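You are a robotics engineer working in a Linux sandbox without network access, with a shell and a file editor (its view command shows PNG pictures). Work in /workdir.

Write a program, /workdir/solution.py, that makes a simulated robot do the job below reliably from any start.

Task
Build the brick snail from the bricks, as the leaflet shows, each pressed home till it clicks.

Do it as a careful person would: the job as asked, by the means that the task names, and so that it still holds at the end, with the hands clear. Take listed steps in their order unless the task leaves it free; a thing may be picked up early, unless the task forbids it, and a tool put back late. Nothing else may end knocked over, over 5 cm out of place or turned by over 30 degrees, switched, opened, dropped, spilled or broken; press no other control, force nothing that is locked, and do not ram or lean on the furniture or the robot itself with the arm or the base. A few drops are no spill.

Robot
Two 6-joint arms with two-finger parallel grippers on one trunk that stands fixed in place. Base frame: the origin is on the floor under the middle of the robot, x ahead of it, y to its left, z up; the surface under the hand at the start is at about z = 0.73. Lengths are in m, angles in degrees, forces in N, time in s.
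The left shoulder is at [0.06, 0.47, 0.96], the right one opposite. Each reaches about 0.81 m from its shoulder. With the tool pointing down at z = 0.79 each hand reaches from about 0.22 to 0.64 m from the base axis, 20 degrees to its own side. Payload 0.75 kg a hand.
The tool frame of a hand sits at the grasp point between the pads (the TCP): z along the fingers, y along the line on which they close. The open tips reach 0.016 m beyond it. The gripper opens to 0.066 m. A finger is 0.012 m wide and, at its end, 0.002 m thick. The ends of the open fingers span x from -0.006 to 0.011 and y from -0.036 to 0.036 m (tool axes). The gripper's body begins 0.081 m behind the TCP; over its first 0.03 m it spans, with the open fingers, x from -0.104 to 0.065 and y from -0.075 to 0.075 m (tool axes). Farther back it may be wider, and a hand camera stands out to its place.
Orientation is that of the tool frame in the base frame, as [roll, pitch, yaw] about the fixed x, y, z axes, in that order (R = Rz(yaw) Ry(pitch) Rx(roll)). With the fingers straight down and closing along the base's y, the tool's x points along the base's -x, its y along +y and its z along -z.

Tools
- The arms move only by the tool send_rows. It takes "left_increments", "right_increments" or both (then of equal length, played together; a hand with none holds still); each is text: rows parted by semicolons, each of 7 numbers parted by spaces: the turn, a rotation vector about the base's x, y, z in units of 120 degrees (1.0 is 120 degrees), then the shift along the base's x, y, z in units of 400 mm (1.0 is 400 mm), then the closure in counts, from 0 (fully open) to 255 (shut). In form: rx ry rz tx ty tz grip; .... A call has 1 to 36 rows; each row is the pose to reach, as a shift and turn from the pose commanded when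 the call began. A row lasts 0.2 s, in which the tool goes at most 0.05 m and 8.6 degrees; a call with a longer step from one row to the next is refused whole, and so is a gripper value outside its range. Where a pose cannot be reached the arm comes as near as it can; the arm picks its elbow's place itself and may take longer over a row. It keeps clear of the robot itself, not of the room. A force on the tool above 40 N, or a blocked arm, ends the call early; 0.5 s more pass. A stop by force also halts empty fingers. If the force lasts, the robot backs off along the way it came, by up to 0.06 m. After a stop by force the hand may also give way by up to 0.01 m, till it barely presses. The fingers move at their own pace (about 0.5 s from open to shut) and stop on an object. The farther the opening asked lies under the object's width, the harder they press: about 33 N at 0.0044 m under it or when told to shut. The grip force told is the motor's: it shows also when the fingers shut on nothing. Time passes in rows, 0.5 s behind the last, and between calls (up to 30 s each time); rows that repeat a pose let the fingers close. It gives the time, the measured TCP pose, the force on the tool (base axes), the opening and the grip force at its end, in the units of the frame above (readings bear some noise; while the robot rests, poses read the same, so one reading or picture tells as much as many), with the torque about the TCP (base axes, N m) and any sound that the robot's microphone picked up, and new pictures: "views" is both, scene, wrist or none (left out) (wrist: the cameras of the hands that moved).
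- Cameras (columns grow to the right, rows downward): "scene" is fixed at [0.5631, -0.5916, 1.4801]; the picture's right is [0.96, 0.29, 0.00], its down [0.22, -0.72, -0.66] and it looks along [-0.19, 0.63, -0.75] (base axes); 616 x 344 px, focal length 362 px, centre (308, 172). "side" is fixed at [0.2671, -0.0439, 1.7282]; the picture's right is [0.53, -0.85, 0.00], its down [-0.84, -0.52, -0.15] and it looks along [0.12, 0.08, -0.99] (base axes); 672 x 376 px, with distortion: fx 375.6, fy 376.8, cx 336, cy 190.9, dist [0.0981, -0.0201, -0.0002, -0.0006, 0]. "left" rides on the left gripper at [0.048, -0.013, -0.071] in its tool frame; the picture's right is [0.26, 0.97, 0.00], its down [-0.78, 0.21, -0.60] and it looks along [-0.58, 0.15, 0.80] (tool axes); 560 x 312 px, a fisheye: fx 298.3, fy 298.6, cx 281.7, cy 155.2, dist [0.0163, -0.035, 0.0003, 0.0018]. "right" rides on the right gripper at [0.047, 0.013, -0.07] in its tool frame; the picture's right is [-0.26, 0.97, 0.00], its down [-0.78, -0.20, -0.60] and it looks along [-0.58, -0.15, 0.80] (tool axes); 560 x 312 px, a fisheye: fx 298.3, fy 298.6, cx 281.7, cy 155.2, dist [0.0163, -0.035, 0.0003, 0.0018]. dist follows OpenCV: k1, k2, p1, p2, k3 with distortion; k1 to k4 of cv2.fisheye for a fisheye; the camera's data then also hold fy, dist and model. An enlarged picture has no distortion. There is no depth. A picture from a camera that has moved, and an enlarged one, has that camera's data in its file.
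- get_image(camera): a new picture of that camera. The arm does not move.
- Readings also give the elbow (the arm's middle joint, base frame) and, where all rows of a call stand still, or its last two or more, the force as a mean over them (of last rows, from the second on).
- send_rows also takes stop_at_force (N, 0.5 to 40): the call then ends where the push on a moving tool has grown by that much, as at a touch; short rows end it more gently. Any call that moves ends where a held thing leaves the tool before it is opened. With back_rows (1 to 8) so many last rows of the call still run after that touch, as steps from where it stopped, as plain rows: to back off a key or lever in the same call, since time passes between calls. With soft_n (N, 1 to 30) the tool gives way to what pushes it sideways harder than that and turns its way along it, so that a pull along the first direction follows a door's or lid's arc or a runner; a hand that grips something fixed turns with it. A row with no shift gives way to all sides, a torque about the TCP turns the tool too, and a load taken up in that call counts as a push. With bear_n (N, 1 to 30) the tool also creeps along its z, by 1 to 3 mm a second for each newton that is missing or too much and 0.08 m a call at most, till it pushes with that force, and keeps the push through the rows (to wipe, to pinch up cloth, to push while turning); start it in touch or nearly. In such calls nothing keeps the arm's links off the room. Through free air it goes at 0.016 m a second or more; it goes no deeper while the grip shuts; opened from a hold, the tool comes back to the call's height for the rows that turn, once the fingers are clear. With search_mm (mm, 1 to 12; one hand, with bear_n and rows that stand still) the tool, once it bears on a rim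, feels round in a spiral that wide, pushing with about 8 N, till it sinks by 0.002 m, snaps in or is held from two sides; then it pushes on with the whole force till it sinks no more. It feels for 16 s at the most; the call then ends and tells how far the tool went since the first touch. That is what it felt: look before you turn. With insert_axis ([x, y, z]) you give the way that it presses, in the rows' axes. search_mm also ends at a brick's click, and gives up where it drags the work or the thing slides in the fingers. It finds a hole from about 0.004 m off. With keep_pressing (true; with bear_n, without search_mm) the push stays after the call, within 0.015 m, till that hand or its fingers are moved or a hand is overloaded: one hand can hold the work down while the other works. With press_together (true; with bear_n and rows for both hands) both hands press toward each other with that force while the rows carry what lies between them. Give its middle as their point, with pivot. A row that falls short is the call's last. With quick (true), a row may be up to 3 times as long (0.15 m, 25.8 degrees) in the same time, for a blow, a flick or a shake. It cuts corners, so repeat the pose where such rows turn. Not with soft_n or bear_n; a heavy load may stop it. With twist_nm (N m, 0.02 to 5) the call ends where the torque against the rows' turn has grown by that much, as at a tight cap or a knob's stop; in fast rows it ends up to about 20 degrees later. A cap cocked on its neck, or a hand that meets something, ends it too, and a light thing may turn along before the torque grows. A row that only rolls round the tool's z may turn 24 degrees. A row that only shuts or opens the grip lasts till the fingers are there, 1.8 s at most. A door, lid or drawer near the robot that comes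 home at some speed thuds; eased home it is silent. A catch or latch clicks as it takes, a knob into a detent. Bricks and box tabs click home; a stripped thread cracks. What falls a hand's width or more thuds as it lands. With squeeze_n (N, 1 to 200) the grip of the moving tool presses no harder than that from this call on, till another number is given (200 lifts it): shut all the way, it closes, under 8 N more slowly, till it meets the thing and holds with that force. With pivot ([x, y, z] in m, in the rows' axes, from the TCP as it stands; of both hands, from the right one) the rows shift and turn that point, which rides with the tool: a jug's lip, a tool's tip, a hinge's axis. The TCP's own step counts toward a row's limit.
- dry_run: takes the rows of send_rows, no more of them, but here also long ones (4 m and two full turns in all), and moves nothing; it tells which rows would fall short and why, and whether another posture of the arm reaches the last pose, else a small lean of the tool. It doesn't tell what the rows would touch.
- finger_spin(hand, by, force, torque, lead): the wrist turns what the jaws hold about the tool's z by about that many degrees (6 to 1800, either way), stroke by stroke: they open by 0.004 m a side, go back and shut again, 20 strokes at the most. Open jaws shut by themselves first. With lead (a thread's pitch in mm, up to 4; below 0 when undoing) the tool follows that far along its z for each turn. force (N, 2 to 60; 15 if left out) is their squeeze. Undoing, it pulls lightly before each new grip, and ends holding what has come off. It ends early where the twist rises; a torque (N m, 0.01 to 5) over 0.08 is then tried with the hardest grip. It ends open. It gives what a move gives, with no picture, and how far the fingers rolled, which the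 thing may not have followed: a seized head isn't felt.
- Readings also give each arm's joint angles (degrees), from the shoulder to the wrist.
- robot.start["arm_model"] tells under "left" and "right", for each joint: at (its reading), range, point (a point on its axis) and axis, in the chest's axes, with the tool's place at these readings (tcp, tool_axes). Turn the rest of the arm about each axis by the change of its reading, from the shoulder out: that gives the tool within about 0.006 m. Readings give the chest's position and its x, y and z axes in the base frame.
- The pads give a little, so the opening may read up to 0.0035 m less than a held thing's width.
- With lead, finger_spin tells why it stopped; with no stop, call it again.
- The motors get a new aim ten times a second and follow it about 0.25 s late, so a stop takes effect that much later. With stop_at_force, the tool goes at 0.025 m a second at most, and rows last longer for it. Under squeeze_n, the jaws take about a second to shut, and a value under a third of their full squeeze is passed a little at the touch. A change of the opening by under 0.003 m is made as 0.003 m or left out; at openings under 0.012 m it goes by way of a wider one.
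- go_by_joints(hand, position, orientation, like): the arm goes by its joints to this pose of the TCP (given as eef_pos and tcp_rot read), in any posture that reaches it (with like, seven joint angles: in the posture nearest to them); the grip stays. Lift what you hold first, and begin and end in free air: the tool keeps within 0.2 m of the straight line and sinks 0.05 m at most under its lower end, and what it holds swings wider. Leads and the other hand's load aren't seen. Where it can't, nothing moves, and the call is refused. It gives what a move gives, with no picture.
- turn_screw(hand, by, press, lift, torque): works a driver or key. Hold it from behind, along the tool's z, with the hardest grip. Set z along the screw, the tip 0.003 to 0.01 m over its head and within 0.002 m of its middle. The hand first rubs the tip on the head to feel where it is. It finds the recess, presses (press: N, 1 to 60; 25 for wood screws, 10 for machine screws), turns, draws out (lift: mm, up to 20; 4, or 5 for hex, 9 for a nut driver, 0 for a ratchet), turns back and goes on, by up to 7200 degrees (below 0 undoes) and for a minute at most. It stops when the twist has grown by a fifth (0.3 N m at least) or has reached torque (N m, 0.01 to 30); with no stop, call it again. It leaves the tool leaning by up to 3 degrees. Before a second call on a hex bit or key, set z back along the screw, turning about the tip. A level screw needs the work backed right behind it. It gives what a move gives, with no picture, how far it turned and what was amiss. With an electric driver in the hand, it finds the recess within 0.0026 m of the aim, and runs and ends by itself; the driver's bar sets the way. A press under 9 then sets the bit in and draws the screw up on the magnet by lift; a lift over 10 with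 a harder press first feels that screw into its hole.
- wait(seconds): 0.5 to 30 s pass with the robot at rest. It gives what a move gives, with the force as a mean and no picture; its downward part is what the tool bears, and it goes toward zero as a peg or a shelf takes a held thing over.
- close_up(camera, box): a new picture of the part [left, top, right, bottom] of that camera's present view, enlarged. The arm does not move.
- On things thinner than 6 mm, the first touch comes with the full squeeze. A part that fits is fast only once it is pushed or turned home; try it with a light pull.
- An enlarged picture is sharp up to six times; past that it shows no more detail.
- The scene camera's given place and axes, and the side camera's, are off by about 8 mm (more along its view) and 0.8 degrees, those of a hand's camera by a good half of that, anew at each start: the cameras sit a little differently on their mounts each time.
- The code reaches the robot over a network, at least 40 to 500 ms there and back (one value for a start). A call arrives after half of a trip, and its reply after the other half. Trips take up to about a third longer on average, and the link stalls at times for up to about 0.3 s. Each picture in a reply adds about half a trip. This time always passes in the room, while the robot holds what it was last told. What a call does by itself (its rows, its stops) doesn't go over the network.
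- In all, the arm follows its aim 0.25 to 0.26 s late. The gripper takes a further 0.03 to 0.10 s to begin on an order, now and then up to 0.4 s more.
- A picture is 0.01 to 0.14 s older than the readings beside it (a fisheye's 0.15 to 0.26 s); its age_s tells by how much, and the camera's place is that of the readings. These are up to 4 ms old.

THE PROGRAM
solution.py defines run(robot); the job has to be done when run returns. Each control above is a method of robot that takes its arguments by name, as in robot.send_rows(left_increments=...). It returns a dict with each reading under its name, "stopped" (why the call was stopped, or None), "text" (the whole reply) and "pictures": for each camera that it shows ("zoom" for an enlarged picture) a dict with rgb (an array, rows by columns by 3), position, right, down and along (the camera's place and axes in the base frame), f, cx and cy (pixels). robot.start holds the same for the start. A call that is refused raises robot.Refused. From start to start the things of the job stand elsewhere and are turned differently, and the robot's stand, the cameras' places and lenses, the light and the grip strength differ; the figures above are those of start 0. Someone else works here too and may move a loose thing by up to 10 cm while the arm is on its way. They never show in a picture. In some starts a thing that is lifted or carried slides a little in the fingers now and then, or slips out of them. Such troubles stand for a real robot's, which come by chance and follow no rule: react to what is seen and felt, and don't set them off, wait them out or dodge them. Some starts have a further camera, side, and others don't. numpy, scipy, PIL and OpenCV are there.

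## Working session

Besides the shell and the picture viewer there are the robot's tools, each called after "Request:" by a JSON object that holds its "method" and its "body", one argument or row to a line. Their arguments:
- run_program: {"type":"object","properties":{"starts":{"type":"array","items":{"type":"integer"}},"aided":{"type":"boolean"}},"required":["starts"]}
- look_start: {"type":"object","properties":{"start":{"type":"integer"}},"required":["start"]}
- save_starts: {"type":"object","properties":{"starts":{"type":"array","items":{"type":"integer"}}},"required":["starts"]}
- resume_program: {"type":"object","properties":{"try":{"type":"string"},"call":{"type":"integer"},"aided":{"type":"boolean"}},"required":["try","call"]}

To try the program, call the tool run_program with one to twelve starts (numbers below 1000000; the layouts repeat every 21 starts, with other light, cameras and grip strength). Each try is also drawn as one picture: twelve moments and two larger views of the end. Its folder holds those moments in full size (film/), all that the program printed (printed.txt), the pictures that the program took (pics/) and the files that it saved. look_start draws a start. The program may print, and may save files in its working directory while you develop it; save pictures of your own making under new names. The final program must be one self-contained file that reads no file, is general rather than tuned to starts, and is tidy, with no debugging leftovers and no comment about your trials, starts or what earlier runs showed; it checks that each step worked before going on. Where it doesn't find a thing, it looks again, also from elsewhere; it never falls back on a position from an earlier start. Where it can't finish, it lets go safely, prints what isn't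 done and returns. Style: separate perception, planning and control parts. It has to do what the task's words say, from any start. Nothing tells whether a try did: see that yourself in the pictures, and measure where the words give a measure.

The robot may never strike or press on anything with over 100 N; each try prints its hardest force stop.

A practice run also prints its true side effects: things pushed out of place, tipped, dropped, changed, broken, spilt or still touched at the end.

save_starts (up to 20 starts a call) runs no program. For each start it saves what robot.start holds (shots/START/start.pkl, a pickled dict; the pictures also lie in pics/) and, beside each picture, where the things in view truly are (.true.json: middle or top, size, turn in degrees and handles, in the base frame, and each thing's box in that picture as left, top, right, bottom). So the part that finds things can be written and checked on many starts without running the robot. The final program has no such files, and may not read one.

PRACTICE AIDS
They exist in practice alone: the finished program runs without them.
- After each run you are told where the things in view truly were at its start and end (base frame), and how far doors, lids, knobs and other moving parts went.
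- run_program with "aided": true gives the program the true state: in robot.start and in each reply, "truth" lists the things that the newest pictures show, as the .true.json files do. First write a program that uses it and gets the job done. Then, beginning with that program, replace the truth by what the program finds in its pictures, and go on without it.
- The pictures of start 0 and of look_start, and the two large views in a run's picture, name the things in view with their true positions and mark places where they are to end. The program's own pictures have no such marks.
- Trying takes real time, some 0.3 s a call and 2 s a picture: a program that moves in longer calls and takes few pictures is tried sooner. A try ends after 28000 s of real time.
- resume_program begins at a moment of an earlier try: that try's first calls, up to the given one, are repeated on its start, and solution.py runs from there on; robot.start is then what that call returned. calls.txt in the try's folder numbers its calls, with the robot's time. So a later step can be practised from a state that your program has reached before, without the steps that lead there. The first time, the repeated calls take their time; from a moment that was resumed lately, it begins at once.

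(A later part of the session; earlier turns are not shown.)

```bash
cd /workdir && cat src/c_tracking.py src/d_hand_eye.py
```

```text
# ======================================================================================
# Perception: fitting a known shape to the edges in a picture.
# ======================================================================================

Fit = namedtuple("Fit", "pose score stud_score count information")


class View:
    """An undistorted picture. `frame` is the camera's pose, as well as it is known."""

    def __init__(self, picture):
        self.rgb = np.ascontiguousarray(picture["rgb"][..., :3], np.uint8)
        self.focal = float(picture["f"])
        self.centre = np.array([picture["cx"], picture["cy"]]) - 0.5
        axes = np.array([picture["right"], picture["down"], picture["along"]], float).T
        self.frame = pose(Rotation.from_matrix(axes).as_matrix(), picture["position"])
        self.size = np.array(self.rgb.shape[1::-1])
        self.log = np.log(self.rgb.astype(np.float32) + 10)
        self.slopes = gradients(self.log, 0.8)
        self.blocked = np.zeros(self.rgb.shape[:2], np.uint8)

    def project(self, points):
        """Pixels of points that are given in the camera's frame."""
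        return points[..., :2] / np.maximum(points[..., 2:], 1e-4) * self.focal + self.centre

    def pixels(self, points):
        return self.project(apply(inverse(self.frame), points))

    def ground(self, pixels, height):
        """Where the rays through these pixels meet the level plane at this height."""
        flat = (np.asarray(pixels, float) - self.centre) / self.focal
        rays = np.concatenate([flat, np.ones_like(flat[..., :1])], -1) @ self.frame[:3, :3].T
        return self.frame[:3, 3] + rays * (height - self.frame[2, 3]) / np.minimum(rays[..., 2:], -1e-3)

    def shows(self, pixels, border=3):
        inside = ((pixels > border) & (pixels < self.size - 1 - border)).all(-1)
        index = np.clip(np.rint(pixels), 0, self.size - 1).astype(int)
        return inside & (self.blocked[index[..., 1], index[..., 0]] == 0)

    def block(self, corners, grow=0):
        """Marks the outline of a convex body, given in the camera's frame, as out of sight."""
        outline = cv2.convexHull(np.clip(self.project(corners), -2e4, 2e4).astype(np.int32))
        cv2.fillConvexPoly(self.blocked, outline, 1)
        if grow:
            cv2.polylines(self.blocked, [outline], True, 1, 2 * grow)


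def gradients(image, blur):
    soft = cv2.GaussianBlur(image, (0, 0), blur)
    return [cv2.Sobel(soft, cv2.CV_32F, *order, scale=0.125) for order in ((1, 0), (0, 1))]


def lookup(image, pixels):
    pixels = pixels.astype(np.float32)
    return cv2.remap(image, pixels[..., 0], pixels[..., 1], cv2.INTER_LINEAR, borderMode=cv2.BORDER_REPLICATE)


Edges = namedtuple("Edges", "point along polarity")


def edges_in_sight(view, bodies, frame, screens=()):
    """Edge points of a rigid group of (shape, pose) at `frame` in the camera's frame.

    `screens` are further (shape, pose in the camera's frame) that may hide them.
    """
    placed = [(shape, frame @ place) for shape, place in bodies]
    found = []
    for k, ((shape, place), (_, seen)) in enumerate(zip(bodies, placed)):
        keep = np.flatnonzero(shape.facing(inverse(seen)[:3, 3]))
        points = apply(seen, shape.point[keep])
        free = view.shows(view.project(points)) & (points[:, 2] > 0.01)
        keep, points = keep[free], points[free]
        others = [(other, -0.3 * MM) for other in placed[:k] + placed[k + 1:]] + [(s, 1.5 * MM) for s in screens]
        for (other, at), margin in others:
            back = inverse(at)
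            free = ~other.hides(back[:3, 3], apply(back, points), margin)
            keep, points = keep[free], points[free]
        found.append((apply(place, shape.point[keep]), shape.along[keep] @ place[:3, :3].T, shape.polarity[keep]))
    return Edges(*map(np.concatenate, zip(*found)))


def edge_normals(view, points, along):
    """Pixels of edge points and the unit normals there; on a stud's rim they point outward."""
    pixels = view.project(points)
    tangent = unit(view.project(points + 1e-4 * along) - pixels)
    return pixels, np.c_[-tangent[:, 1], tangent[:, 0]]


def edge_candidates(view, pixels, normals, polarity, reach, count=4):
    """The strongest edges along each normal: their offsets in pixels and their weights."""
    steps = np.arange(-int(reach) - 2, int(reach) + 3)
    spots = pixels[:, None] + steps[None, :, None] * normals[:, None]
    gx, gy = (lookup(slope, spots) for slope in view.slopes)
    nx, ny = normals[:, 0, None, None], normals[:, 1, None, None]
    across, sideways = gx * nx + gy * ny, gy * nx - gx * ny
    signed = across.mean(2) * polarity[:, None]
    strength = np.where(polarity[:, None] != 0, signed, np.sqrt((across ** 2).mean(2)))
    clean = strength - 1.2 * np.sqrt((sideways ** 2).mean(2))
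    before, at, after = strength[:, :-2], strength[:, 1:-1], strength[:, 2:]
    peak = np.where((at > before) & (at >= after), np.maximum(clean[:, 1:-1] - 0.004, 0), 0)
    offset = steps[1:-1] + 0.5 * (before - after) / np.minimum(before + after - 2 * at, -1e-6)
    best = np.argsort(-peak, axis=1)[:, :count]
    peak = np.take_along_axis(peak, best, 1)
    return np.where(peak > 0, np.take_along_axis(offset, best, 1), 0), peak / (peak + 0.03)


def spread(frame, across=30 * MM, upward=30 * MM, tilt=15 * DEG, yaw=30 * DEG):
    """Information matrix of a guess at `frame`, from how far it may be off in its own axes."""
    axes = np.kron(np.eye(2), frame[:3, :3])
    return axes @ np.diag(np.array([across, across, upward, tilt, tilt, yaw]) ** -2.0) @ axes.T


def refine(view, bodies, frame, slack=2 * MM, prior=None, screens=()):
    """Moves a rigid group, in the camera's frame, until its edges lie on those in the picture."""
    anchor, stiffness = prior or (frame, spread(frame))
    information = np.zeros((6, 6))
    edges = edges_in_sight(view, bodies, frame, screens)
    if len(edges.point) < 12:
        return Fit(frame, 0.0, 0.0, 0, information)
    scale = view.focal / np.median(apply(frame, edges.point)[:, 2])
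    finest = max(0.7, 0.12 * MM * scale)
    for width in np.geomspace(max(slack * scale / 2, finest), finest, 4):
        pixels, normals = edge_normals(view, apply(frame, edges.point), edges.along @ frame[:3, :3].T)
        offsets, weights = edge_candidates(view, pixels, normals, edges.polarity, 2.5 * width + 1)
        for _ in range(4):
            points = apply(frame, edges.point)
            gaps = offsets - ((view.project(points) - pixels) * normals).sum(1)[:, None]
            belief = weights * np.exp(-0.5 * (gaps / width) ** 2)
            share = belief / (belief.sum(1, keepdims=True) + 0.15)
            depth = points[:, 2:]
            pull = np.c_[normals, -(normals * points[:, :2]).sum(1, keepdims=True) / depth] * view.focal / depth
            jacobian = np.c_[pull, np.cross(points - frame[:3, 3], pull)] / (2 * width)
            information = jacobian.T @ (jacobian * share.sum(1, keepdims=True))
            push = jacobian.T @ (share * gaps).sum(1) / (2 * width) + stiffness @ difference(anchor, frame)
            frame = nudged(frame, np.linalg.solve(information + stiffness, push))
    support = (np.sqrt(weights) * np.exp(-0.5 * (gaps / (1.5 * finest)) ** 2)).max(1)
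    holes = edges.polarity > 0
    return Fit(frame, support.mean(), support[holes].mean() if holes.any() else 0.0, len(support), information)


class Search:
    """Slides shapes over a top view of the picture round one spot, to find where their edges fit."""

    BINS = 16

    def __init__(self, view, spot, radius, extent, grain):
        self.view, self.spot, self.grain = view, np.array(spot, float), grain
        self.steps = int(radius / grain) + 1
        self.middle = self.steps + int(extent / grain) + 2
        ticks = np.arange(-2 * self.middle, 2 * self.middle + 2) * grain / 2 - grain / 4
        grid = np.stack([*np.meshgrid(ticks, ticks), np.zeros((len(ticks),) * 2)], -1)
        pixels = view.pixels(grid + self.spot)
        top = cv2.resize(lookup(view.log, pixels), None, fx=0.5, fy=0.5, interpolation=cv2.INTER_AREA)
        self.maps = self._responses(top, view.shows(pixels[::2, ::2]))

    def _responses(self, top, valid):
        """For each direction: how much like a rim (signed) and like any edge each pixel is."""
        gx, gy = gradients(top, 0.6)
        maps = np.empty((2, self.BINS, *valid.shape), np.float32)
        for k in range(self.BINS // 2):
            cos, sin = np.float32([np.cos(2 * np.pi * k / self.BINS), np.sin(2 * np.pi * k / self.BINS)])
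            across = gx * cos + gy * sin
            penalty = 0.7 * np.sqrt(((gy * cos - gx * sin) ** 2).mean(2)) + 0.004
            rise, size = across.mean(2), np.sqrt((across ** 2).mean(2))
            for slot, raw in (((1, k), rise), ((1, k + self.BINS // 2), -rise), ((0, k), size)):
                raw = np.maximum(raw - penalty, 0)
                maps[slot] = cv2.GaussianBlur(np.where(valid, raw / (raw + 0.05), np.float32(0.15)), (0, 0), 0.7)
            maps[0, k + self.BINS // 2] = maps[0, k]
        return maps

    def best(self, bodies, frame, screens=(), most=260):
        """The best level shift of a group that is guessed at `frame` (base frame): score and pose."""
        view = self.view
        seen = inverse(view.frame) @ frame
        edges = edges_in_sight(view, bodies, seen, screens)
        if len(edges.point) < 12:
            return 0.0, frame
        pick = np.random.default_rng(0).permutation(len(edges.point))[:most]
        points, along, polarity = (field[pick] for field in edges)
        start, ahead = (view.ground(view.project(apply(seen, p)), self.spot[2]) for p in (points, points + 1e-4 * along))
        angle = np.arctan2(*(ahead - start)[:, 1::-1].T) - np.pi / 2 + np.pi * (polarity < 0)
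        bins = np.rint(angle / (2 * np.pi) * self.BINS).astype(int) % self.BINS
        cells = np.rint((start - self.spot)[:, :2] / self.grain).astype(int) + self.middle - self.steps
        width = 2 * self.steps + 1
        total = np.zeros((width, width), np.float32)
        for (u, v), k, signed in zip(np.clip(cells, 0, 2 * (self.middle - self.steps)), bins, polarity != 0):
            total += self.maps[int(signed), k, v:v + width, u:u + width]
        v, u = np.unravel_index(total.argmax(), total.shape)
        return total[v, u] / len(bins), shift((u - self.steps) * self.grain, (v - self.steps) * self.grain) @ frame


# ======================================================================================
# Perception: the hand in its own camera.
# ======================================================================================

FINGER_TIP = 16 * MM
FINGER_WEDGE = MM * np.array([(5.2, 0, 16), (-5.2, 0, 16), (-24.8, 5.3, -40), (-24.8, 26.1, -40), (16.2, 26.1, -40)])
FINGER_KNUCKLE = MM * np.array([(13.9 + 11.6 * np.cos(a), y, -52.2 + 11.6 * np.sin(a))
                                for a in np.arange(12) * np.pi / 6 for y in (4.4, 23.6)])
FINGER_ROOT = MM * box_corners((-25, 3, -58), (10, 27, -40))


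def on_fingers(points, opening):
    """Points of one finger, placed on both, in the tool's frame."""
    return [(points + (0, opening / 2, 0)) * (1, side, 1) for side in (1, -1)]


def block_fingers(view, mount, opening):
    for part in (FINGER_WEDGE, FINGER_KNUCKLE, FINGER_ROOT):
        for corners in on_fingers(part, opening):
            view.block(apply(inverse(mount), corners), grow=3)


def finger_outline(view, mount, opening):
    """Points on the outline of the finger ends (camera frame) and the outward normals in the picture."""
    points, normals = [], []
    for corners in on_fingers(FINGER_WEDGE, opening):
        corners = apply(inverse(mount), corners)
        pixels = view.project(corners)
        ring = ConvexHull(pixels).vertices
        for i, j in zip(ring, np.roll(ring, -1)):
            if min(i, j) < 2:
                i, j = sorted((i, j))
                normal = unit(pixels[j] - pixels[i])[::-1] * (1, -1)
                normal *= np.sign(normal @ (pixels[i] - pixels.mean(0)))
                for share in np.linspace(0.1, 0.9, 10) if j < 2 else np.linspace(0.02, 0.4, 20):
                    points.append(corners[i] + share * (corners[j] - corners[i]))
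                    normals.append(normal)
    return np.array(points), np.array(normals)


def fit_mount(view, mount, opening):
    """The camera's true place on the hand, from the outline of the dark fingers, and how well it fits."""
    for step, blur in ((2.2 * MM, 3.5), (0.6 * MM, 1.5), (0.15 * MM, 0.8)):
        points, normals = finger_outline(view, mount, opening)
        offsets = np.array(list(itertools.product(range(-8, 9), repeat=3))) * step
        pixels = view.project(points - offsets[:, None])
        gx, gy = (lookup(slope, pixels) for slope in gradients(view.log.mean(2), blur))
        rise = gx * normals[:, 0] + gy * normals[:, 1] - np.abs(gy * normals[:, 0] - gx * normals[:, 1])
        scores = (rise / (np.abs(rise) + 0.3 / blur)).mean(1)
        mount = mount @ shift(*offsets[scores.argmax()])
    return mount, scores.max()


def between_the_pads(seen, kind):
    """The pose in the tool's frame that a part takes when the pads shut on it."""
    if kind is PLATE:
        return seen
    if kind is ROUND:
        across = unit(np.array([0, 1, 0]) - seen[1, 2] * seen[:3, 2])
    else:
        across = max((sign * axis for axis in seen[:3, :3].T for sign in (1, -1)), key=lambda axis: axis[1])
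    middle = apply(seen, UP * kind.height / 2)
    return shift(middle[0], 0, middle[2]) @ pose(turn(np.cross(across, (0, 1, 0)))) @ shift(*-middle) @ seen


def fit_held(view, kind, mount, held):
    """Fits a brick in the fingers. If it has slid, other places along the pads are tried."""
    def attempt(guess):
        start = inverse(mount) @ guess
        prior = start, spread(start, 3 * MM, 3 * MM, 3 * DEG, 3 * DEG)
        return refine(view, kind.alone, refine(view, kind.alone, start, 2.5 * MM, prior).pose, 0.7 * MM, prior)

    best = attempt(held)
    if best.score < 0.62:
        slides = itertools.product((-6, -3, 0, 3, 6), (-3, 0, 3, 6), (-20, -10, 0, 10, 20))
        others = [attempt(pose(turn((0, tilt * DEG, 0)), (x * MM, 0, z * MM)) @ held) for x, z, tilt in slides]
        best = max([best] + [fit for fit in others if fit.score > best.score + 0.04], key=lambda fit: fit.score)
    return best
```

```bash
cd /workdir && cat src/f_kinematics.py src/g_plans.py
```

```text
# ======================================================================================
# Planning: the arm's kinematics.
# ======================================================================================

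class Chain:
    """One arm: waist, shoulder, elbow and a wrist of three axes that meet in a point."""

    def __init__(self, model, chest):
        used = [k for k, axis in enumerate(model["axis"]) if norm(axis) > 0.5]
        self.used = used
        self.limits = np.array(model["range"])[used] * DEG
        points = apply(chest, np.array(model["point"])[used])
        self.shoulder = points[1]
        self.hand = np.sign(model["axis"][0][2])
        self.upper = norm(points[2] - points[1])
        self.fore = norm(points[4] - points[2])
        self.tool = norm(apply(chest, model["tcp"]) - points[4])
        upper = points[2] - points[1]
        self.crook = np.arctan2(norm(upper[:2]), upper[2]) - model["at"][1] * DEG

    def links(self, q):
        """The elbow's place, the wrist's place and the tool's pose."""
        plane = turn(UP * self.hand * q[0])
        elbow = self.shoulder + self.upper * plane @ (np.sin(q[1] + self.crook), 0, np.cos(q[1] + self.crook))
        fore = plane @ turn((0, q[1] + q[2], 0))
        wrist = elbow + self.fore * fore[:, 2]
        axes = fore @ turn(UP * self.hand * q[3]) @ turn((0, q[4], 0)) @ turn(UP * self.hand * q[5])
        return elbow, wrist, pose(axes, wrist + self.tool * axes[:, 2])

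    def forward(self, q):
        return self.links(q)[2]

    def stretch(self, frame):
        """How far the wrist is from the shoulder when the tool is at `frame`."""
        return norm(frame[:3, 3] - self.tool * frame[:3, 2] - self.shoulder)

    def solve(self, frame):
        """The joint angles for a tool pose, elbow up. Out of reach, the arm is stretched toward it."""
        reach = frame[:3, 3] - self.tool * frame[:3, 2] - self.shoulder
        span = norm(reach)
        bearing = np.arctan2(reach[1], reach[0])
        inner, bend = np.arccos(np.clip([
            (self.upper ** 2 + span ** 2 - self.fore ** 2) / (2 * self.upper * span),
            (span ** 2 - self.upper ** 2 - self.fore ** 2) / (2 * self.upper * self.fore)], -1, 1))
        lean = np.arctan2(norm(reach[:2]), reach[2]) - inner
        rest = (turn(UP * bearing) @ turn((0, lean + bend, 0))).T @ frame[:3, :3]
        return np.array([self.hand * bearing, lean - self.crook, bend + self.crook,
                         self.hand * np.arctan2(rest[1, 2], rest[0, 2]), np.arccos(np.clip(rest[2, 2], -1, 1)),
                         self.hand * np.arctan2(rest[2, 1], -rest[2, 0])])

    def jacobian(self, q):
        here = self.forward(q)
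        return np.array([difference(self.forward(q + 1e-4 * step), here) / 1e-4 for step in np.eye(6)]).T


# ======================================================================================
# Planning: grasps, free spots and the plate's place.
# ======================================================================================

DOWN = pose(turn((0, np.pi, 0)))
GRIP_DEPTH = 11.5 * MM
STUD_SPAN = PITCH + 2 * STUD_OUTER
FULL_OPENING = 66 * MM
PICK_REACH, SEAT_REACH = 0.59, 0.56
AMPLE, SCANT = 7 * MM, 1.5 * MM

Column = namedtuple("Column", "pose half top")
Grasp = namedtuple("Grasp", "cost tool opening")


def column_of(kind, frame):
    """The upright box that a part takes up."""
    corners = apply(frame, np.r_[kind.corners, kind.studs])
    across = unit(max(frame[:2, :3].T, key=norm))
    footprint = flat_pose(0, 0, 0, np.arctan2(across[1], across[0]))
    inside = apply(inverse(footprint), corners)
    low, high = inside.min(0), inside.max(0)
    return Column(footprint @ shift(*(low + high)[:2] / 2), (high - low)[:2] / 2, high[2])


def level_gaps(points, column):
    outside = np.abs(apply(inverse(column.pose), points)[..., :2]) - column.half
    return np.linalg.norm(np.maximum(outside, 0), axis=-1) + np.minimum(outside.max(-1), 0)


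def clearance(points, columns):
    """How near the points come to the columns. Height above a column counts as room."""
    return min([np.maximum(level_gaps(points, c), 2 * (points[..., 2] - c.top)).min() for c in columns], default=1.0)


def hand_points(opening):
    """Points on the fingers, the camera and the front of the gripper's body, in the tool's frame."""
    finger = [(share * (6 + 0.34 * min(h, 56)), side * (2.5 + 0.43 * min(h, 56)), 16 - h)
              for h in (0, 4, 8, 12, 18, 26, 36, 46, 56, 66, 76) for share in (-1, -0.5, 0, 0.5, 1) for side in (0, 1)]
    body = [(x, y, -81) for x in (-65, -32, 0, 32, 65) for y in (-75, -50, -25, 0, 25, 50, 75)]
    body += [(x, y, -81) for x in (-104, -85) for y in (-20, 20)] + [(x, y, -62) for x in (40, 60) for y in (-25, 0, 25)]
    return np.concatenate([*on_fingers(MM * np.array(finger), opening), MM * np.array(body)])


class Layout:
    """What is known of the things on the table."""

    def __init__(self, ground, plate):
        self.ground, self.plate = ground, plate
        self.loose, self.built = [], []

    def model(self):
        return PLATE.alone + [(brick.kind, brick.pose) for brick in self.built]

    def missing(self):
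        return [place for place in LEAFLET if place not in self.built]

    def columns(self, but=(), near=None, within=0.2):
        parts = [(piece.kind, piece.pose) for piece in self.loose + [self.plate] if piece not in but]
        parts += [(brick.kind, self.plate.pose @ brick.pose) for brick in self.built]
        return [column_of(kind, at) for kind, at in parts if near is None or apart(at, near) < within + kind.half[0]]


def within_reach(chain, tool, reach=PICK_REACH):
    q = chain.solve(tool)
    return chain.stretch(tool) < reach and ((q > chain.limits[:, 0] + 8 * DEG) & (q < chain.limits[:, 1] - 8 * DEG)).all()


def holds(kind, for_building):
    """Ways to take an upright part: (cost, the tool's pose in the part's frame, width between the pads)."""
    if kind is PLATE:
        places = [(i * PITCH, j * PITCH) for i in range(-5, 6) for j in (-2, 0, 2)]
        for (x, y), quarter, lean in itertools.product(places, range(4), (0, -15, 15, -25, 25)):
            tips = flat_pose(x, y, PLATE_HEIGHT + 1 * MM, quarter * np.pi / 2) @ pose(turn((0, lean * DEG, 0)))
            yield 8 * np.hypot(x, y) + abs(lean) / 15, tips @ shift(z=FINGER_TIP) @ DOWN, STUD_SPAN
        return
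    crosswise = kind is TWO or (kind is THREE and not for_building)
    yaws = range(0, 360, 15 if kind is ROUND else 90 if crosswise else 180)
    leans = [(0, 0)] if for_building else itertools.product(range(-40, 41, 5), (0, -10, 10, -20, 20))
    for yaw, (lean, sideways) in itertools.product(yaws, leans):
        length, width = kind.half if yaw % 180 == 0 else kind.half[::-1]
        spare = max(length - 16 * MM, 0) * (0.4 if for_building else 1)
        for along in {0, -spare, spare}:
            depth = GRIP_DEPTH if for_building else 10 * MM if sideways else 8 * MM + abs(lean) * 0.08 * MM
            tips = shift(-3 * MM if kind is SLOPE else 0) @ flat_pose(0, 0, depth, yaw * DEG) @ shift(along)
            tool = tips @ pose(turn((0, lean * DEG, 0)) @ turn((sideways * DEG, 0, 0))) @ shift(z=FINGER_TIP) @ DOWN
            cost = (lean / 25) ** 2 + abs(sideways) / 4 + 40 * abs(along)
            yield cost, tool, 2 * width + abs(sideways) * 0.2 * MM


def rate_hold(chain, layout, tool, width, columns, margins=(8 * MM, 5 * MM, 3 * MM)):
    """The cost of bringing the open hand to this pose, and the best opening for it."""
    outward = unit((tool[:3, 3] - chain.shoulder)[:2])
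    if tool[:2, 2] @ outward < -0.1 or not within_reach(chain, tool):
        return np.inf, 0.0
    safety, opening = -1.0, 0.0
    for margin in margins:
        trial = min(width + 2 * margin, FULL_OPENING)
        room = min(clearance(apply(tool, hand_points(trial)), columns), (trial - width) / 2)
        safety, opening = max((safety, opening), (room, trial))
        if room >= margin - 1e-6:
            break
    if safety < SCANT:
        return np.inf, 0.0
    squeeze = max(AMPLE - safety, 0) / (3 * MM)
    brush = max(AMPLE - clearance(apply(tool, hand_points(opening)), layout.ground.tall), 0) / (6 * MM)
    strain = max(chain.stretch(tool) - 0.55, 0) / 0.04
    return squeeze ** 2 + brush ** 2 + strain ** 2 + abs(chain.solve(tool)[5]) / 8, opening


def grasps(chain, layout, piece, for_building=False):
    """All ways in which this arm can take a piece, the best first."""
    columns = layout.columns([piece], piece.pose)
    margins = (2.4 * MM,) if piece.kind is PLATE else (8 * MM, 5 * MM, 3 * MM)
    found = []
    for cost, hold, width in sorted(holds(piece.kind, for_building), key=lambda option: option[0]):
        if found and cost > found[0].cost + 2 and piece.kind is not PLATE:
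            break
        extra, opening = rate_hold(chain, layout, piece.pose @ hold, width, columns, margins)
        if extra < np.inf:
            found = sorted(found + [Grasp(cost + extra, hold, opening)], key=lambda grasp: grasp.cost)
    return found


def seatings(chain, layout, place, hold):
    """The poses, in the plate's frame, in which a brick so held can be set on its place, the best first."""
    found = []
    for twin in place.kind.twins(24):
        target = place.pose @ twin
        closing = (target @ hold)[:3, 1]
        across_the_wall = abs(closing[0 if place.kind is ROUND else 1]) > 0.99
        tool = layout.plate.pose @ target @ hold
        if across_the_wall and within_reach(chain, tool):
            found.append((abs(chain.solve(tool)[5]), target))
    return [target for _, target in sorted(found, key=lambda option: option[0])]


def building_grasp(chain, layout, piece, place):
    """The best grasp with which the piece can go straight to its place, if there is a good one."""
    options = grasps(chain, layout, piece, for_building=True)
    return next((grasp for grasp in options if seatings(chain, layout, place, grasp.tool)), None)


def free_spots(builder, layout, piece, keep_off=()):
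    """Spots where the building arm can take a brick up again, the best first, with their costs."""
    spots = layout.ground.spots(30 * MM + piece.kind.half[0])
    span = np.linalg.norm(spots[:, :2] - builder.shoulder[:2], axis=1)
    room = np.min([level_gaps(spots, column) for column in layout.columns([piece]) + list(keep_off)], axis=0)
    room -= norm(piece.kind.half)
    beside_tall = np.min([level_gaps(spots, column) for column in layout.ground.tall] + [np.ones(len(spots))], axis=0)
    costs = (np.maximum(30 * MM - room, 0) / (10 * MM)) ** 2 + (np.maximum(span - 0.53, 0) / 0.03) ** 2
    costs += 4 * np.linalg.norm(spots[:, :2] - piece.pose[:2, 3], axis=1)
    good = np.flatnonzero((room > 8 * MM) & (span < PICK_REACH - 0.02) & (span > 0.25) & (beside_tall > 60 * MM))
    return [(costs[k], spots[k]) for k in good[np.argsort(costs[good])]]


def best_put_down(chain, builder, layout, piece, hold, opening, keep_off=()):
    """Where this arm best sets down a brick that it holds so: (cost, the brick's pose or None)."""
    best = np.inf, None
    for cost, spot in free_spots(builder, layout, piece, keep_off):
        if cost > best[0]:
            break
        if norm((spot - chain.shoulder)[:2]) > PICK_REACH + chain.tool * norm(hold[:2, 2]) + 0.02:
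            continue
        columns = layout.columns([piece], shift(*spot))
        for yaw in range(0, 360, 20):
            target = flat_pose(*spot, yaw * DEG)
            extra, _ = rate_hold(chain, layout, target @ hold, opening - 10 * MM, columns, (5 * MM,))
            if cost + extra < best[0]:
                again = holds(piece.kind, for_building=True)
                extra += min(c + rate_hold(builder, layout, target @ h, w, columns)[0] for c, h, w in again)
                best = min(best, (cost + extra, target), key=lambda option: option[0])
    return best


def plan_relay(chains, builder, layout, piece, keep_off=()):
    """The arm and the grasp with which a brick is best moved to a free spot, or None."""
    best = np.inf, None
    for chain in chains:
        tried = set()
        for grasp in grasps(chain, layout, piece):
            lean = round(norm(grasp.tool[:2, 2]), 1)
            if grasp.cost < best[0] and lean not in tried:
                tried.add(lean)
                cost, _ = best_put_down(chain, builder, layout, piece, grasp.tool, grasp.opening, keep_off)
                best = min(best, (grasp.cost + cost, (chain, grasp)), key=lambda option: option[0])
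    return best[1]


def farthest_seat(chain, plate, places):
    """The longest stretch that the arm needs for these places, with the plate at this pose."""
    return max(chain.stretch(plate @ place.pose @ shift(z=GRIP_DEPTH + FINGER_TIP + 10 * MM) @ DOWN) for place in places)


def sweep(start, goal):
    """Columns over the ground that the plate covers on its way."""
    step = difference(goal, start)
    return [Column(nudged(start, share * step), PLATE.half, TABLE + PLATE_HEIGHT) for share in np.linspace(0, 1, 6)]


def in_the_way(layout, goal):
    path = sweep(layout.plate.pose, goal)
    outlines = [apply(piece.pose, piece.kind.corners) for piece in layout.loose]
    return [piece for piece, corners in zip(layout.loose, outlines)
            if min(level_gaps(corners, column).min() for column in path) < 12 * MM]


def plan_site(chains, layout):
    """The arm that builds, and the plate's pose now and for building; a bare plate has no front or back."""
    options = []
    ticks = np.arange(-14, 15) * 15 * MM
    outline = box_corners((*-PLATE.half, 0), (*PLATE.half, 0))
    for chain, twin in itertools.product(chains, [np.eye(4)] if layout.built else PLATE.twins()):
        start = layout.plate.pose @ twin
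        out_of_reach = sum(apart(piece.pose, shift(*chain.shoulder)) > PICK_REACH - 0.02 for piece in layout.loose)
        if farthest_seat(chain, start, layout.missing()) < SEAT_REACH:
            options.append((0.3 * out_of_reach, chain, start, start))
        for yaw in np.arange(-60, 61, 15) * DEG:
            turned = nudged(start, np.r_[0, 0, 0, UP * yaw])
            wrists = np.array([(turned @ place.pose)[:3, 3] for place in layout.missing()])
            wrists += UP * (GRIP_DEPTH + FINGER_TIP + 10 * MM + chain.tool) - chain.shoulder
            moves = np.array(list(itertools.product(ticks, ticks, [0])))
            spans = np.linalg.norm(wrists + moves[:, None], axis=2).max(1)
            on_table = layout.ground.room(apply(turned, outline) + moves[:, None]).min(1) > 15 * MM
            for move in moves[on_table & (spans < SEAT_REACH - 0.012) & (spans > SEAT_REACH - 0.06)]:
                options.append((0.3 * out_of_reach + 1 + 12 * norm(move) + abs(yaw), chain, start, shift(*move) @ turned))
    best = np.inf, None
    for cost, chain, start, goal in sorted(options, key=lambda option: option[0]):
        if cost > best[0]:
            break
        if goal is not start:
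            cost += len(in_the_way(layout, goal @ inverse(start) @ layout.plate.pose))
            if clearance(apply(goal, outline), layout.ground.tall) < 30 * MM:
                continue
        best = min(best, (cost, (chain, start, goal)), key=lambda option: option[0])
    return best[1]


def passing_height(layout, start, goal, points, but=()):
    """The height at which the TCP takes these points of the hand and its load clear over all on the way."""
    relative = np.concatenate([points @ frame[:3, :3].T for frame in (start, goal)])
    radius = np.linalg.norm(relative[:, :2], axis=1)
    path = np.linspace(start[:3, 3], goal[:3, 3], 40)
    height = TABLE + BRICK_HEIGHT + STUD_HEIGHT - relative[:, 2].min()
    for column in layout.columns(but) + layout.ground.tall:
        near = radius > level_gaps(path, column).min() - 20 * MM
        if near.any():
            height = max(height, column.top - relative[near, 2].min())
    return height + 14 * MM


def open_side(layout, place):
    """The direction, in the plate's frame, that leads away from a place's neighbours in its layer."""
    offsets = [place.pose[:3, 3] - brick.pose[:3, 3] for brick in layout.built]
    beside = [offset for offset in offsets if abs(offset[2]) < 1 * MM]
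    return unit(min(beside, key=norm)) if beside else np.array([1.0, 0, 0])
```

```bash
cd /workdir && cat src/h_arm.py src/i_hand.py
```

```text
# ======================================================================================
# Control: one arm, its gripper and its camera.
# ======================================================================================

PLAY = np.array([0.11, 0.8, 0.25, 0.19, 0.1, 0.1]) * DEG
STIFFNESS = np.array([43.0, 265.0, 190.0, 10.0, 37.0, 10.4])
BIAS_SPREAD = np.array([1.5, 1.5, 1.5, 2.5, 2.5, 2.5]) * DEG
HAND_VIEW = [80, 0, 480, 222]


class Setback(Exception):
    """A step did not work out, and the table has to be looked over again."""


class Arm:
    """`tool` is where the hand truly is, as far as known: the reading, corrected by `bias`.

    `aim` is what the soft joints were last told. Each trails its aim by its sag and its play.
    """

    def __init__(self, robot, side):
        self.robot, self.side = robot, side
        start = robot.start
        chest = pose(np.array(start["chest axes"]).T, start["chest position"])
        self.chain = Chain(start["arm_model"][side], chest)
        self.bias, self.doubt = np.zeros(6), np.diag(BIAS_SPREAD ** 2)
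        self.closure, self.clicked = 0, False
        self._note(start)
        self.aim = self.joints + self._sag(self.joints)
        self.looked_from = self.joints
        self.mount = inverse(self.chain.forward(self.joints)) @ View(start["pictures"][side]).frame

    def _note(self, reply):
        self.reply = reply #D
        axes = Rotation.from_euler("xyz", reply[self.side + "_tcp_rot"], degrees=True).as_matrix()
        self.joints = self.chain.solve(pose(axes, reply[self.side + "_eef_pos"]))
        self.opening = reply[self.side + "_gripper_width"]
        self.squeeze = reply[self.side + "_grip_force"]

    def _listen(self, reply):
        lines = reply.get("text", "").splitlines()
        self.clicked |= any(line.startswith("heard") and "click" in line for line in lines)
        [log('      SOUND', line) for line in lines if line.startswith("heard")] #D
        return reply

    def _sag(self, q):
        reach = norm((self.chain.links(q)[1] - self.chain.shoulder)[:2])
        return np.array([0, -2.4 * reach, -0.3, 0, 0, 0]) * DEG

    @property
    def tool(self):
        return self.chain.forward(self.joints + self.bias)

    def _joints_for(self, frame):
        return self.chain.solve(frame) - self.bias

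    def _send(self, aims):
        """Plays joint aims as rows. Returns why the call was stopped, if it was."""
        for first in range(0, len(aims), 36):
            origin = self.chain.forward(self.aim)
            steps = [difference(self.chain.forward(q), origin) for q in aims[first:first + 36]]
            rows = [" ".join(f"{v:.6f}" for v in np.r_[s[3:] / (120 * DEG), s[:3] / 0.4]) for s in steps]
            text = ";".join(f"{row} {self.closure}" for row in rows)
            reply = self._listen(self.robot.send_rows(**{self.side + "_increments": text}, views="none"))
            self._note(reply)
            self.aim = aims[first:first + 36][-1]
            if reply["stopped"]:
                log('      STOPPED', reply["stopped"]) #D
                self._resync()
                return reply["stopped"]
        return None

    def _resync(self):
        """In free air each joint rests within its play of its aim."""
        rest = self.joints + self._sag(self.joints)
        self.aim = rest + np.clip(self.aim - rest, -PLAY, PLAY)

    def _line(self, start, end, pace):
        """Joint aims that take the TCP along a straight line, easing in and out."""
        a, b = self.chain.forward(start), self.chain.forward(end)
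        effort = max(norm(b[:3, 3] - a[:3, 3]) / 0.045, np.abs(end - start).max() / (12 * DEG), 1e-6)
        count = int(np.ceil(1.3 * effort / pace))
        while True:
            shares = np.arange(count + 1) / count
            shares = 0.5 * (shares + 0.5 - 0.5 * np.cos(np.pi * shares))
            frames = [pose(self.chain.forward(start + s * (end - start))[:3, :3], a[:3, 3] + s * (b - a)[:3, 3])
                      for s in shares]
            aims = [self.chain.solve(frame) for frame in frames]
            frames = [self.chain.forward(q) for q in aims]
            steps = np.array([difference(*pair) for pair in zip(frames[1:], frames)])
            if max(map(norm, steps[:, :3])) < 0.048 and max(map(norm, steps[:, 3:])) < 8.3 * DEG:
                return aims[1:]
            count += 1 + count // 6

    def go(self, *goals, pace=1.0, into_touch=False):
        """Moves the tool through these poses, leading each joint by its sag and its play."""
        aims, last, at, before = [], self.aim, self.joints, self.tool
        for goal in goals:
            q = self._joints_for(goal)
            lag = np.clip(last - at - self._sag(at), -PLAY, PLAY)
            lead = np.where(np.abs(q - at) > 0.04 * DEG, PLAY * np.sign(q - at), lag)
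            taut = at + self._sag(at) + lead
            aims += self._line(last, taut, 1.0) + self._line(taut, q + self._sag(q) + lead, pace)
            last, at, moved = aims[-1], q, np.abs(q - at) > PLAY
        stopped = self._send(aims)
        if stopped:
            raise Setback(f"the {self.side} arm was stopped: {stopped}")
        log('      go', fmt(difference(self.tool, goals[-1])), 't %.0f' % self.reply['time'], 'w', self.opening, 'touch' * into_touch) #D
        if not into_touch:
            trust = min(0.2 + norm(difference(self.tool, before)[:3]) / 0.1, 0.8)
            self.aim = self.aim + moved * trust * np.clip(self.joints - at, -2 * PLAY, 2 * PLAY)
            self._resync()

    def miss(self, goal):
        return norm(difference(goal, self.tool)[:3])

    def run_up(self, frame, away):
        """A pose a little above `frame` and toward `away`, from which every joint has to move to reach it."""
        q = self.chain.solve(frame)
        outward = unit((frame[:3, 3] - self.chain.shoulder) * (1, 1, 0))
        back = self.chain.solve(shift(*np.copysign(3 * MM, outward @ away) * outward + 7 * MM * UP) @ frame)
        sides = np.where(away @ self.chain.jacobian(q)[:3] < 0, -1, 1)
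        return self.chain.forward(back + np.array([0.3 * sides[0], 0, 0, 0.45 * sides[3], 0, 0.5]) * DEG)

    def swoop(self, over, goal, trim):
        """Goes from a run-up to `over` and straight down to `goal`. Returns how far each joint fell short."""
        middle, end = self._joints_for(over), self._joints_for(goal)
        lead = PLAY * np.sign(middle - self.joints)
        lead[[1, 4]] = (PLAY * np.sign(end - middle))[[1, 4]]
        path = np.r_[np.linspace(self.joints, middle, 4), np.linspace(middle, end, 4)[1:]]
        if self._send(list(path + self._sag(end) + lead + trim)):
            raise Setback("the arm was stopped on its way down")
        return (end - self.joints) * (1, 0, 1, 1, 1, 1)

    def push(self, force):
        """Leans on what the tool touches, straight down, by loading each joint's spring in proportion."""
        torque = self.chain.jacobian(self.joints + self.bias)[2] * -force
        goal = self.joints + self._sag(self.joints) + torque / STIFFNESS + PLAY * np.clip(torque / 0.5, -1, 1)
        count = 2 + int(np.abs(goal - self.aim).max() / (0.6 * DEG))
        self._send(list(np.linspace(self.aim, goal, count)[1:]) + [goal])
        log('      push', force, self.reply[self.side + '_ft_force'], 'z %.1f' % (self.tool[2, 3] / MM), 'w', self.opening) #D

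    def grip(self, opening):
        self.closure = int(np.clip(round(255 * (1 - opening / FULL_OPENING)), 0, 255))
        self._send([self.aim] * 2)

    def look(self):
        view = View(self._listen(self.robot.close_up(camera=self.side, box=HAND_VIEW))["pictures"]["zoom"])
        view.frame = self.tool @ self.mount
        block_fingers(view, self.mount, self.opening)
        moved = min(norm(self.joints - self.looked_from), 1)
        self.doubt = self.doubt + np.eye(6) * ((0.03 * DEG) ** 2 + (0.6 * DEG) ** 2 * moved)
        self.looked_from = self.joints
        return view

    def _sensitivity(self, place):
        """How a thing that is seen at this place moves with the bias of each joint."""
        jacobian = self.chain.jacobian(self.joints + self.bias)
        jacobian[:3] += np.cross(jacobian[3:].T, place - self.tool[:3, 3]).T
        return jacobian

    def measure(self, view, bodies, guess, unsure, slack, screens=()):
        """Fits a group that is near `guess`, with the covariance `unsure`, both in the base frame."""
        jacobian = self._sensitivity(guess[:3, 3])
        axes = np.kron(np.eye(2), view.frame[:3, :3])
        stiffness = axes.T @ np.linalg.inv(jacobian @ self.doubt @ jacobian.T + unsure) @ axes
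        seen = inverse(view.frame) @ guess
        return refine(view, bodies, seen, slack, (seen, stiffness), screens)

    def learn(self, view, fit, known, unsure):
        """Corrects the bias by a fit of something whose pose is `known` with the covariance `unsure`."""
        seen = view.frame @ fit.pose
        jacobian = self._sensitivity(seen[:3, 3])
        axes = np.kron(np.eye(2), view.frame[:3, :3])
        blur = axes @ np.linalg.inv(fit.information + np.eye(6)) @ axes.T
        blur += covariance(0.2 * MM, 0.2 * MM, 0.1 * DEG, 0.1 * DEG)
        gain = self.doubt @ jacobian.T @ np.linalg.inv(jacobian @ self.doubt @ jacobian.T + unsure + blur)
        self.bias = self.bias + gain @ difference(known, seen)
        self.doubt = self.doubt - gain @ jacobian @ self.doubt
        view.frame = self.tool @ self.mount


# ======================================================================================
# Control: taking, carrying and setting bricks.
# ======================================================================================

GOOD_FIT = 0.56
ON_THE_STUDS = 3.7 * MM
HOME = 0.9 * MM


def offset_from(target, brick, kind):
    """How far the worst stud of a brick is off to the side of its target, and how high the brick stands."""
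    relative = inverse(target) @ brick
    sockets = kind.studs * (1, 1, 0)
    if kind is SLOPE:
        sockets = np.r_[sockets, -sockets]
    return np.linalg.norm((apply(relative, sockets) - sockets)[:, :2], axis=1).max(), relative[2, 3]


class Hand(Arm):
    """An arm at work on the layout. `load` is the piece in its fingers, `held` that piece's pose in the tool."""

    def __init__(self, robot, side):
        super().__init__(robot, side)
        self.layout = self.load = self.held = None
        self.has_bearings = False
        outward = np.sign(self.chain.shoulder[1])
        self.ready = flat_pose(0.3, 0.42 * outward, 0.98, 0) @ DOWN
        self.parked = flat_pose(0.06, 0.47 * outward, 0.98, 70 * DEG * outward) @ shift(0.22) @ DOWN

    def travel(self, goal, pace=1.0):
        """Goes up, across and down to the goal, no higher than the things on the way call for."""
        points = hand_points(self.opening)
        if self.load:
            points = np.r_[points, apply(self.held, self.load.kind.corners)]
        start = self.tool
        height = passing_height(self.layout, start, goal, points)
        way = [raised(frame, height - frame[2, 3]) for frame in (start, goal) if height > frame[2, 3]]
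        self.go(*way, goal, pace=pace)
        self.check_load()

    def check_load(self):
        if self.load and self.opening < 8 * MM:
            raise Setback(f"the {self.load} is not in the hand")

    def stand_by(self):
        if self.miss(self.ready) > 0.03:
            self.go(raised(self.tool, max(0.87 - self.tool[2, 3], 0)), self.ready)

    def park(self):
        if self.miss(self.parked) > 0.03:
            self.stand_by()
            self.go(self.parked)

    def sight(self, view, bodies, guess, radius, screens=()):
        """Fits a level group within `radius` of the guess. Returns the fit if it is a good one."""
        kind = bodies[0][0]
        yaws = np.arange(-2, 3) * min(5 * DEG, 2 * MM / kind.half[0]) if radius > 10 * MM and kind.symmetry else [0]
        unsure = covariance(10 * MM, 0.5 * MM, 0.1 * DEG, 5 * DEG)
        for rise in (0, 6 * MM, -6 * MM):
            middle = raised(guess, rise)
            search = Search(view, apply(middle, UP * (kind.height + 2 * MM)), radius, norm(kind.half) + 25 * MM, 0.8 * MM)
            tries = [search.best(bodies, middle @ flat_pose(0, 0, 0, yaw), screens) for yaw in yaws]
            fit = self.measure(view, bodies, max(tries, key=lambda found: found[0])[1], unsure, 3 * MM, screens)
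            fit = self.measure(view, bodies, view.frame @ fit.pose, unsure, 1 * MM, screens)
            log('    sight', kind.form, kind.columns, 'rise', rise, '%.2f %.2f n%d' % (fit.score, fit.stud_score, fit.count), fmt(difference(view.frame @ fit.pose, guess))) #D
            if fit.score > GOOD_FIT and fit.count > 30:
                return fit
        save(draw(view, bodies, fit.pose), 'lost') #D
        return None

    def locate(self, piece, radius):
        """Looks for a piece and for what lies next to it, and notes where they are."""
        view = self.look()
        bodies = self.layout.model() if piece.kind is PLATE else piece.kind.alone
        fit = self.sight(view, bodies, piece.pose, radius)
        if not fit:
            raise Setback(f"the {piece} is not where it was seen")
        save(draw(view, bodies, fit.pose), 'locate') #D
        self.learn(view, fit, piece.pose, covariance(8 * MM, 0.3 * MM, 0.05 * DEG, 1.5 * DEG))
        found = levelled(view.frame @ fit.pose, piece.pose[2, 3])
        moved = found[:3, 3] - piece.pose[:3, 3]
        piece.pose = found
        for other in self.layout.loose:
            if other is not piece and apart(other.pose, found) < norm(other.kind.half) + norm(piece.kind.half) + 30 * MM:
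                other.pose = shift(*moved) @ other.pose

    def take_bearings(self):
        """Finds the camera's place on the hand and a first correction of the joints, over a brick."""
        self.stand_by()
        piece = min((piece for piece in self.layout.loose if piece.kind is not ROUND), default=self.layout.plate,
                    key=lambda piece: abs(apart(piece.pose, shift(*self.chain.shoulder)) - 0.42))
        outward = (piece.pose[:3, 3] - self.chain.shoulder)[:2]
        spot = self.chain.shoulder[:2] + unit(outward) * min(norm(outward), 0.55)
        self.travel(flat_pose(*spot, TABLE + 0.1, np.arctan2(*outward[::-1])) @ DOWN)
        self.mount, score = fit_mount(self.look(), self.mount, self.opening)
        log('  mount', score) #D
        self.locate(piece, 35 * MM)
        self.has_bearings = True

    def take(self, piece, grasp):
        """Brings the open fingers round a piece by sight and shuts them on it."""
        self.grip(grasp.opening)
        self.travel(raised(piece.pose @ grasp.tool, 55 * MM))
        self.locate(piece, 28 * MM)
        self.go(raised(piece.pose @ grasp.tool, 22 * MM), pace=0.6)
        self.locate(piece, 6 * MM)
        for _ in range(4):
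            over = raised(piece.pose @ grasp.tool, 19 * MM)
            if apart(self.tool, over) < 1.2 * MM:
                break
            self.go(over)
        goal = piece.pose @ grasp.tool
        for _ in range(3):
            self.go(goal, pace=0.4, into_touch=piece.kind is PLATE)
            if self.miss(goal) < 1.8 * MM:
                break
        if self.miss(goal) > 3.5 * MM:
            raise Setback(f"the fingers do not get down to the {piece}")
        seen = inverse(self.tool) @ piece.pose
        self.grip(0)
        log('    shut', self.opening, self.squeeze) #D
        self.load, self.held = piece, between_the_pads(seen, piece.kind)
        self.check_load()

    def pick_up(self, piece, grasp):
        self.take(piece, grasp)
        self.layout.loose.remove(piece)
        self.go(raised(self.tool, 28 * MM), pace=0.5)
        self.check_load()
        self.see_load(self.look())

    def see_load(self, view):
        """Finds how the brick lies in the fingers; it may have slid."""
        fit = fit_held(view, self.load.kind, self.mount, self.held)
        log('    held %.2f n%d' % (fit.score, fit.count), fmt(difference(self.mount @ fit.pose, self.held))) #D
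        if fit.score < 0.5:
            save(draw(view, self.load.kind.alone, fit.pose), 'badheld') #D
            raise Setback(f"the {self.load} does not lie right in the hand")
        self.held = self.mount @ fit.pose
        return fit

    def let_go(self):
        """Opens a little, so as not to touch anything else, and draws the fingers out upward."""
        margin = 4.5 * MM if self.load.kind is PLATE else 9 * MM
        self.grip(self.opening + margin)
        self.load = None
        self.go(raised(self.tool, 30 * MM), pace=0.5)

    def put_down(self, target):
        """Sets the brick on the table, level, and lets go once the table carries it."""
        piece = self.load
        self.travel(raised(target, 30 * MM) @ inverse(self.held))
        self.see_load(self.look())
        for depth in (3 * MM, 6 * MM, 10 * MM):
            goal = raised(target, -depth) @ inverse(self.held)
            self.go(goal, pace=0.3, into_touch=True)
            if self.tool[2, 3] > goal[2, 3] + 1.8 * MM:
                break
        piece.pose = levelled(self.tool @ self.held)
        self.layout.loose.append(piece)
        self.let_go()

    def slide_plate(self, goal):
        """Pinches the plate by its studs and slides it over the table."""
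        plate = self.layout.plate
        grasp = next((grasp for grasp in grasps(self.chain, self.layout, plate)
                      if within_reach(self.chain, goal @ grasp.tool)
                      and abs(self.chain.solve(goal @ grasp.tool) - self.chain.solve(plate.pose @ grasp.tool))[5] < np.pi), None)
        if not grasp:
            raise Setback("the plate cannot be taken hold of")
        log('  plate grasp', grasp.cost, fmt(difference(grasp.tool, DOWN))) #D
        self.take(plate, grasp)
        self.go(raised(goal, 1 * MM) @ inverse(self.held), pace=0.3, into_touch=True)
        self.go(raised(goal, -1 * MM) @ inverse(self.held), into_touch=True)
        plate.pose = levelled(self.tool @ self.held)
        self.let_go()
        self.locate(plate, 20 * MM)

    def see_site(self, radius):
        """Finds the held brick and the plate in one picture."""
        view, plate = self.look(), self.layout.plate
        held = self.see_load(view)
        screens = [(self.load.kind, held.pose)]
        fit = self.sight(view, self.layout.model(), plate.pose, radius, screens)
        if not fit:
            raise Setback("the plate is not where it was seen")
        save(draw(view, self.load.kind.alone, held.pose, draw(view, self.layout.model(), fit.pose, screens=screens), (255, 0, 255)), 'site') #D
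        self.learn(view, fit, plate.pose, covariance(8 * MM, 0.3 * MM, 0.05 * DEG, 1.5 * DEG))
        plate.pose = view.frame @ fit.pose

    def set_brick(self, place):
        """Sets the held brick on its studs, trying until it finds them, and presses it home."""
        layout, kind = self.layout, self.load.kind
        targets = seatings(self.chain, layout, place, inverse(self.held))
        if not targets:
            raise Setback(f"the {self.load} cannot be set as it is held")
        target, away = targets[0], layout.plate.pose[:3, :3] @ open_side(layout, place)

        def tool_at(height):
            return layout.plate.pose @ raised(target, height) @ inverse(self.held)

        def offset():
            log('    REL', fmt(difference(inverse(layout.plate.pose @ target) @ self.tool @ self.held, np.eye(4)))) #D
            return offset_from(layout.plate.pose @ target, self.tool @ self.held, kind)

        self.travel(raised(self.run_up(tool_at(6.5 * MM), away), 27 * MM))
        self.see_site(28 * MM)
        trim, lift = np.zeros(6), []
        self.clicked = False
        for attempt in range(25):
            self.go(*lift, self.run_up(tool_at(6.5 * MM), away), pace=0.4)
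            self.check_load()
            self.see_site(6 * MM)
            trim += self.swoop(tool_at(6.5 * MM), tool_at(2.5 * MM), trim) * max(0.7 - 0.15 * attempt, 0.35)
            if offset()[0] < 1.1 * MM:
                self.push(min(1.1 * self.squeeze, 30))
                self.see_site(5 * MM)
                sideways, height = offset()
                self.push(0)
                if self.clicked or (sideways < 1.5 * MM and height < ON_THE_STUDS):
                    log('  SET', place, 'attempts', attempt + 1, 'clicked', self.clicked) #D
                    self.let_go()
                    return
            lift = [raised(self.tool, 6 * MM)]
        raise Setback(f"the {self.load} does not find its studs")

    def press_from_above(self, place):
        """Presses on a brick's studs with the finger ends."""
        kind = place.kind
        self.grip(0 if kind is ROUND else PITCH - 2 * MM)
        top = self.layout.plate.pose @ place.pose @ shift(*kind.studs.mean(0)) @ shift(z=FINGER_TIP)
        goal = min((top @ twin @ DOWN for twin in (ROUND if kind is ROUND else FOUR).twins()),
                   key=lambda tool: norm(self.chain.solve(tool) - self.joints))
        self.go(raised(goal, 8 * MM))
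        self.go(raised(goal, 6 * MM))
        self.go(goal, pace=0.2, into_touch=True)
        for force in (22, 30, 36):
            if not self.clicked:
                self.push(force)
        self.push(0)
        self.go(raised(self.tool, 25 * MM), pace=0.5)
```

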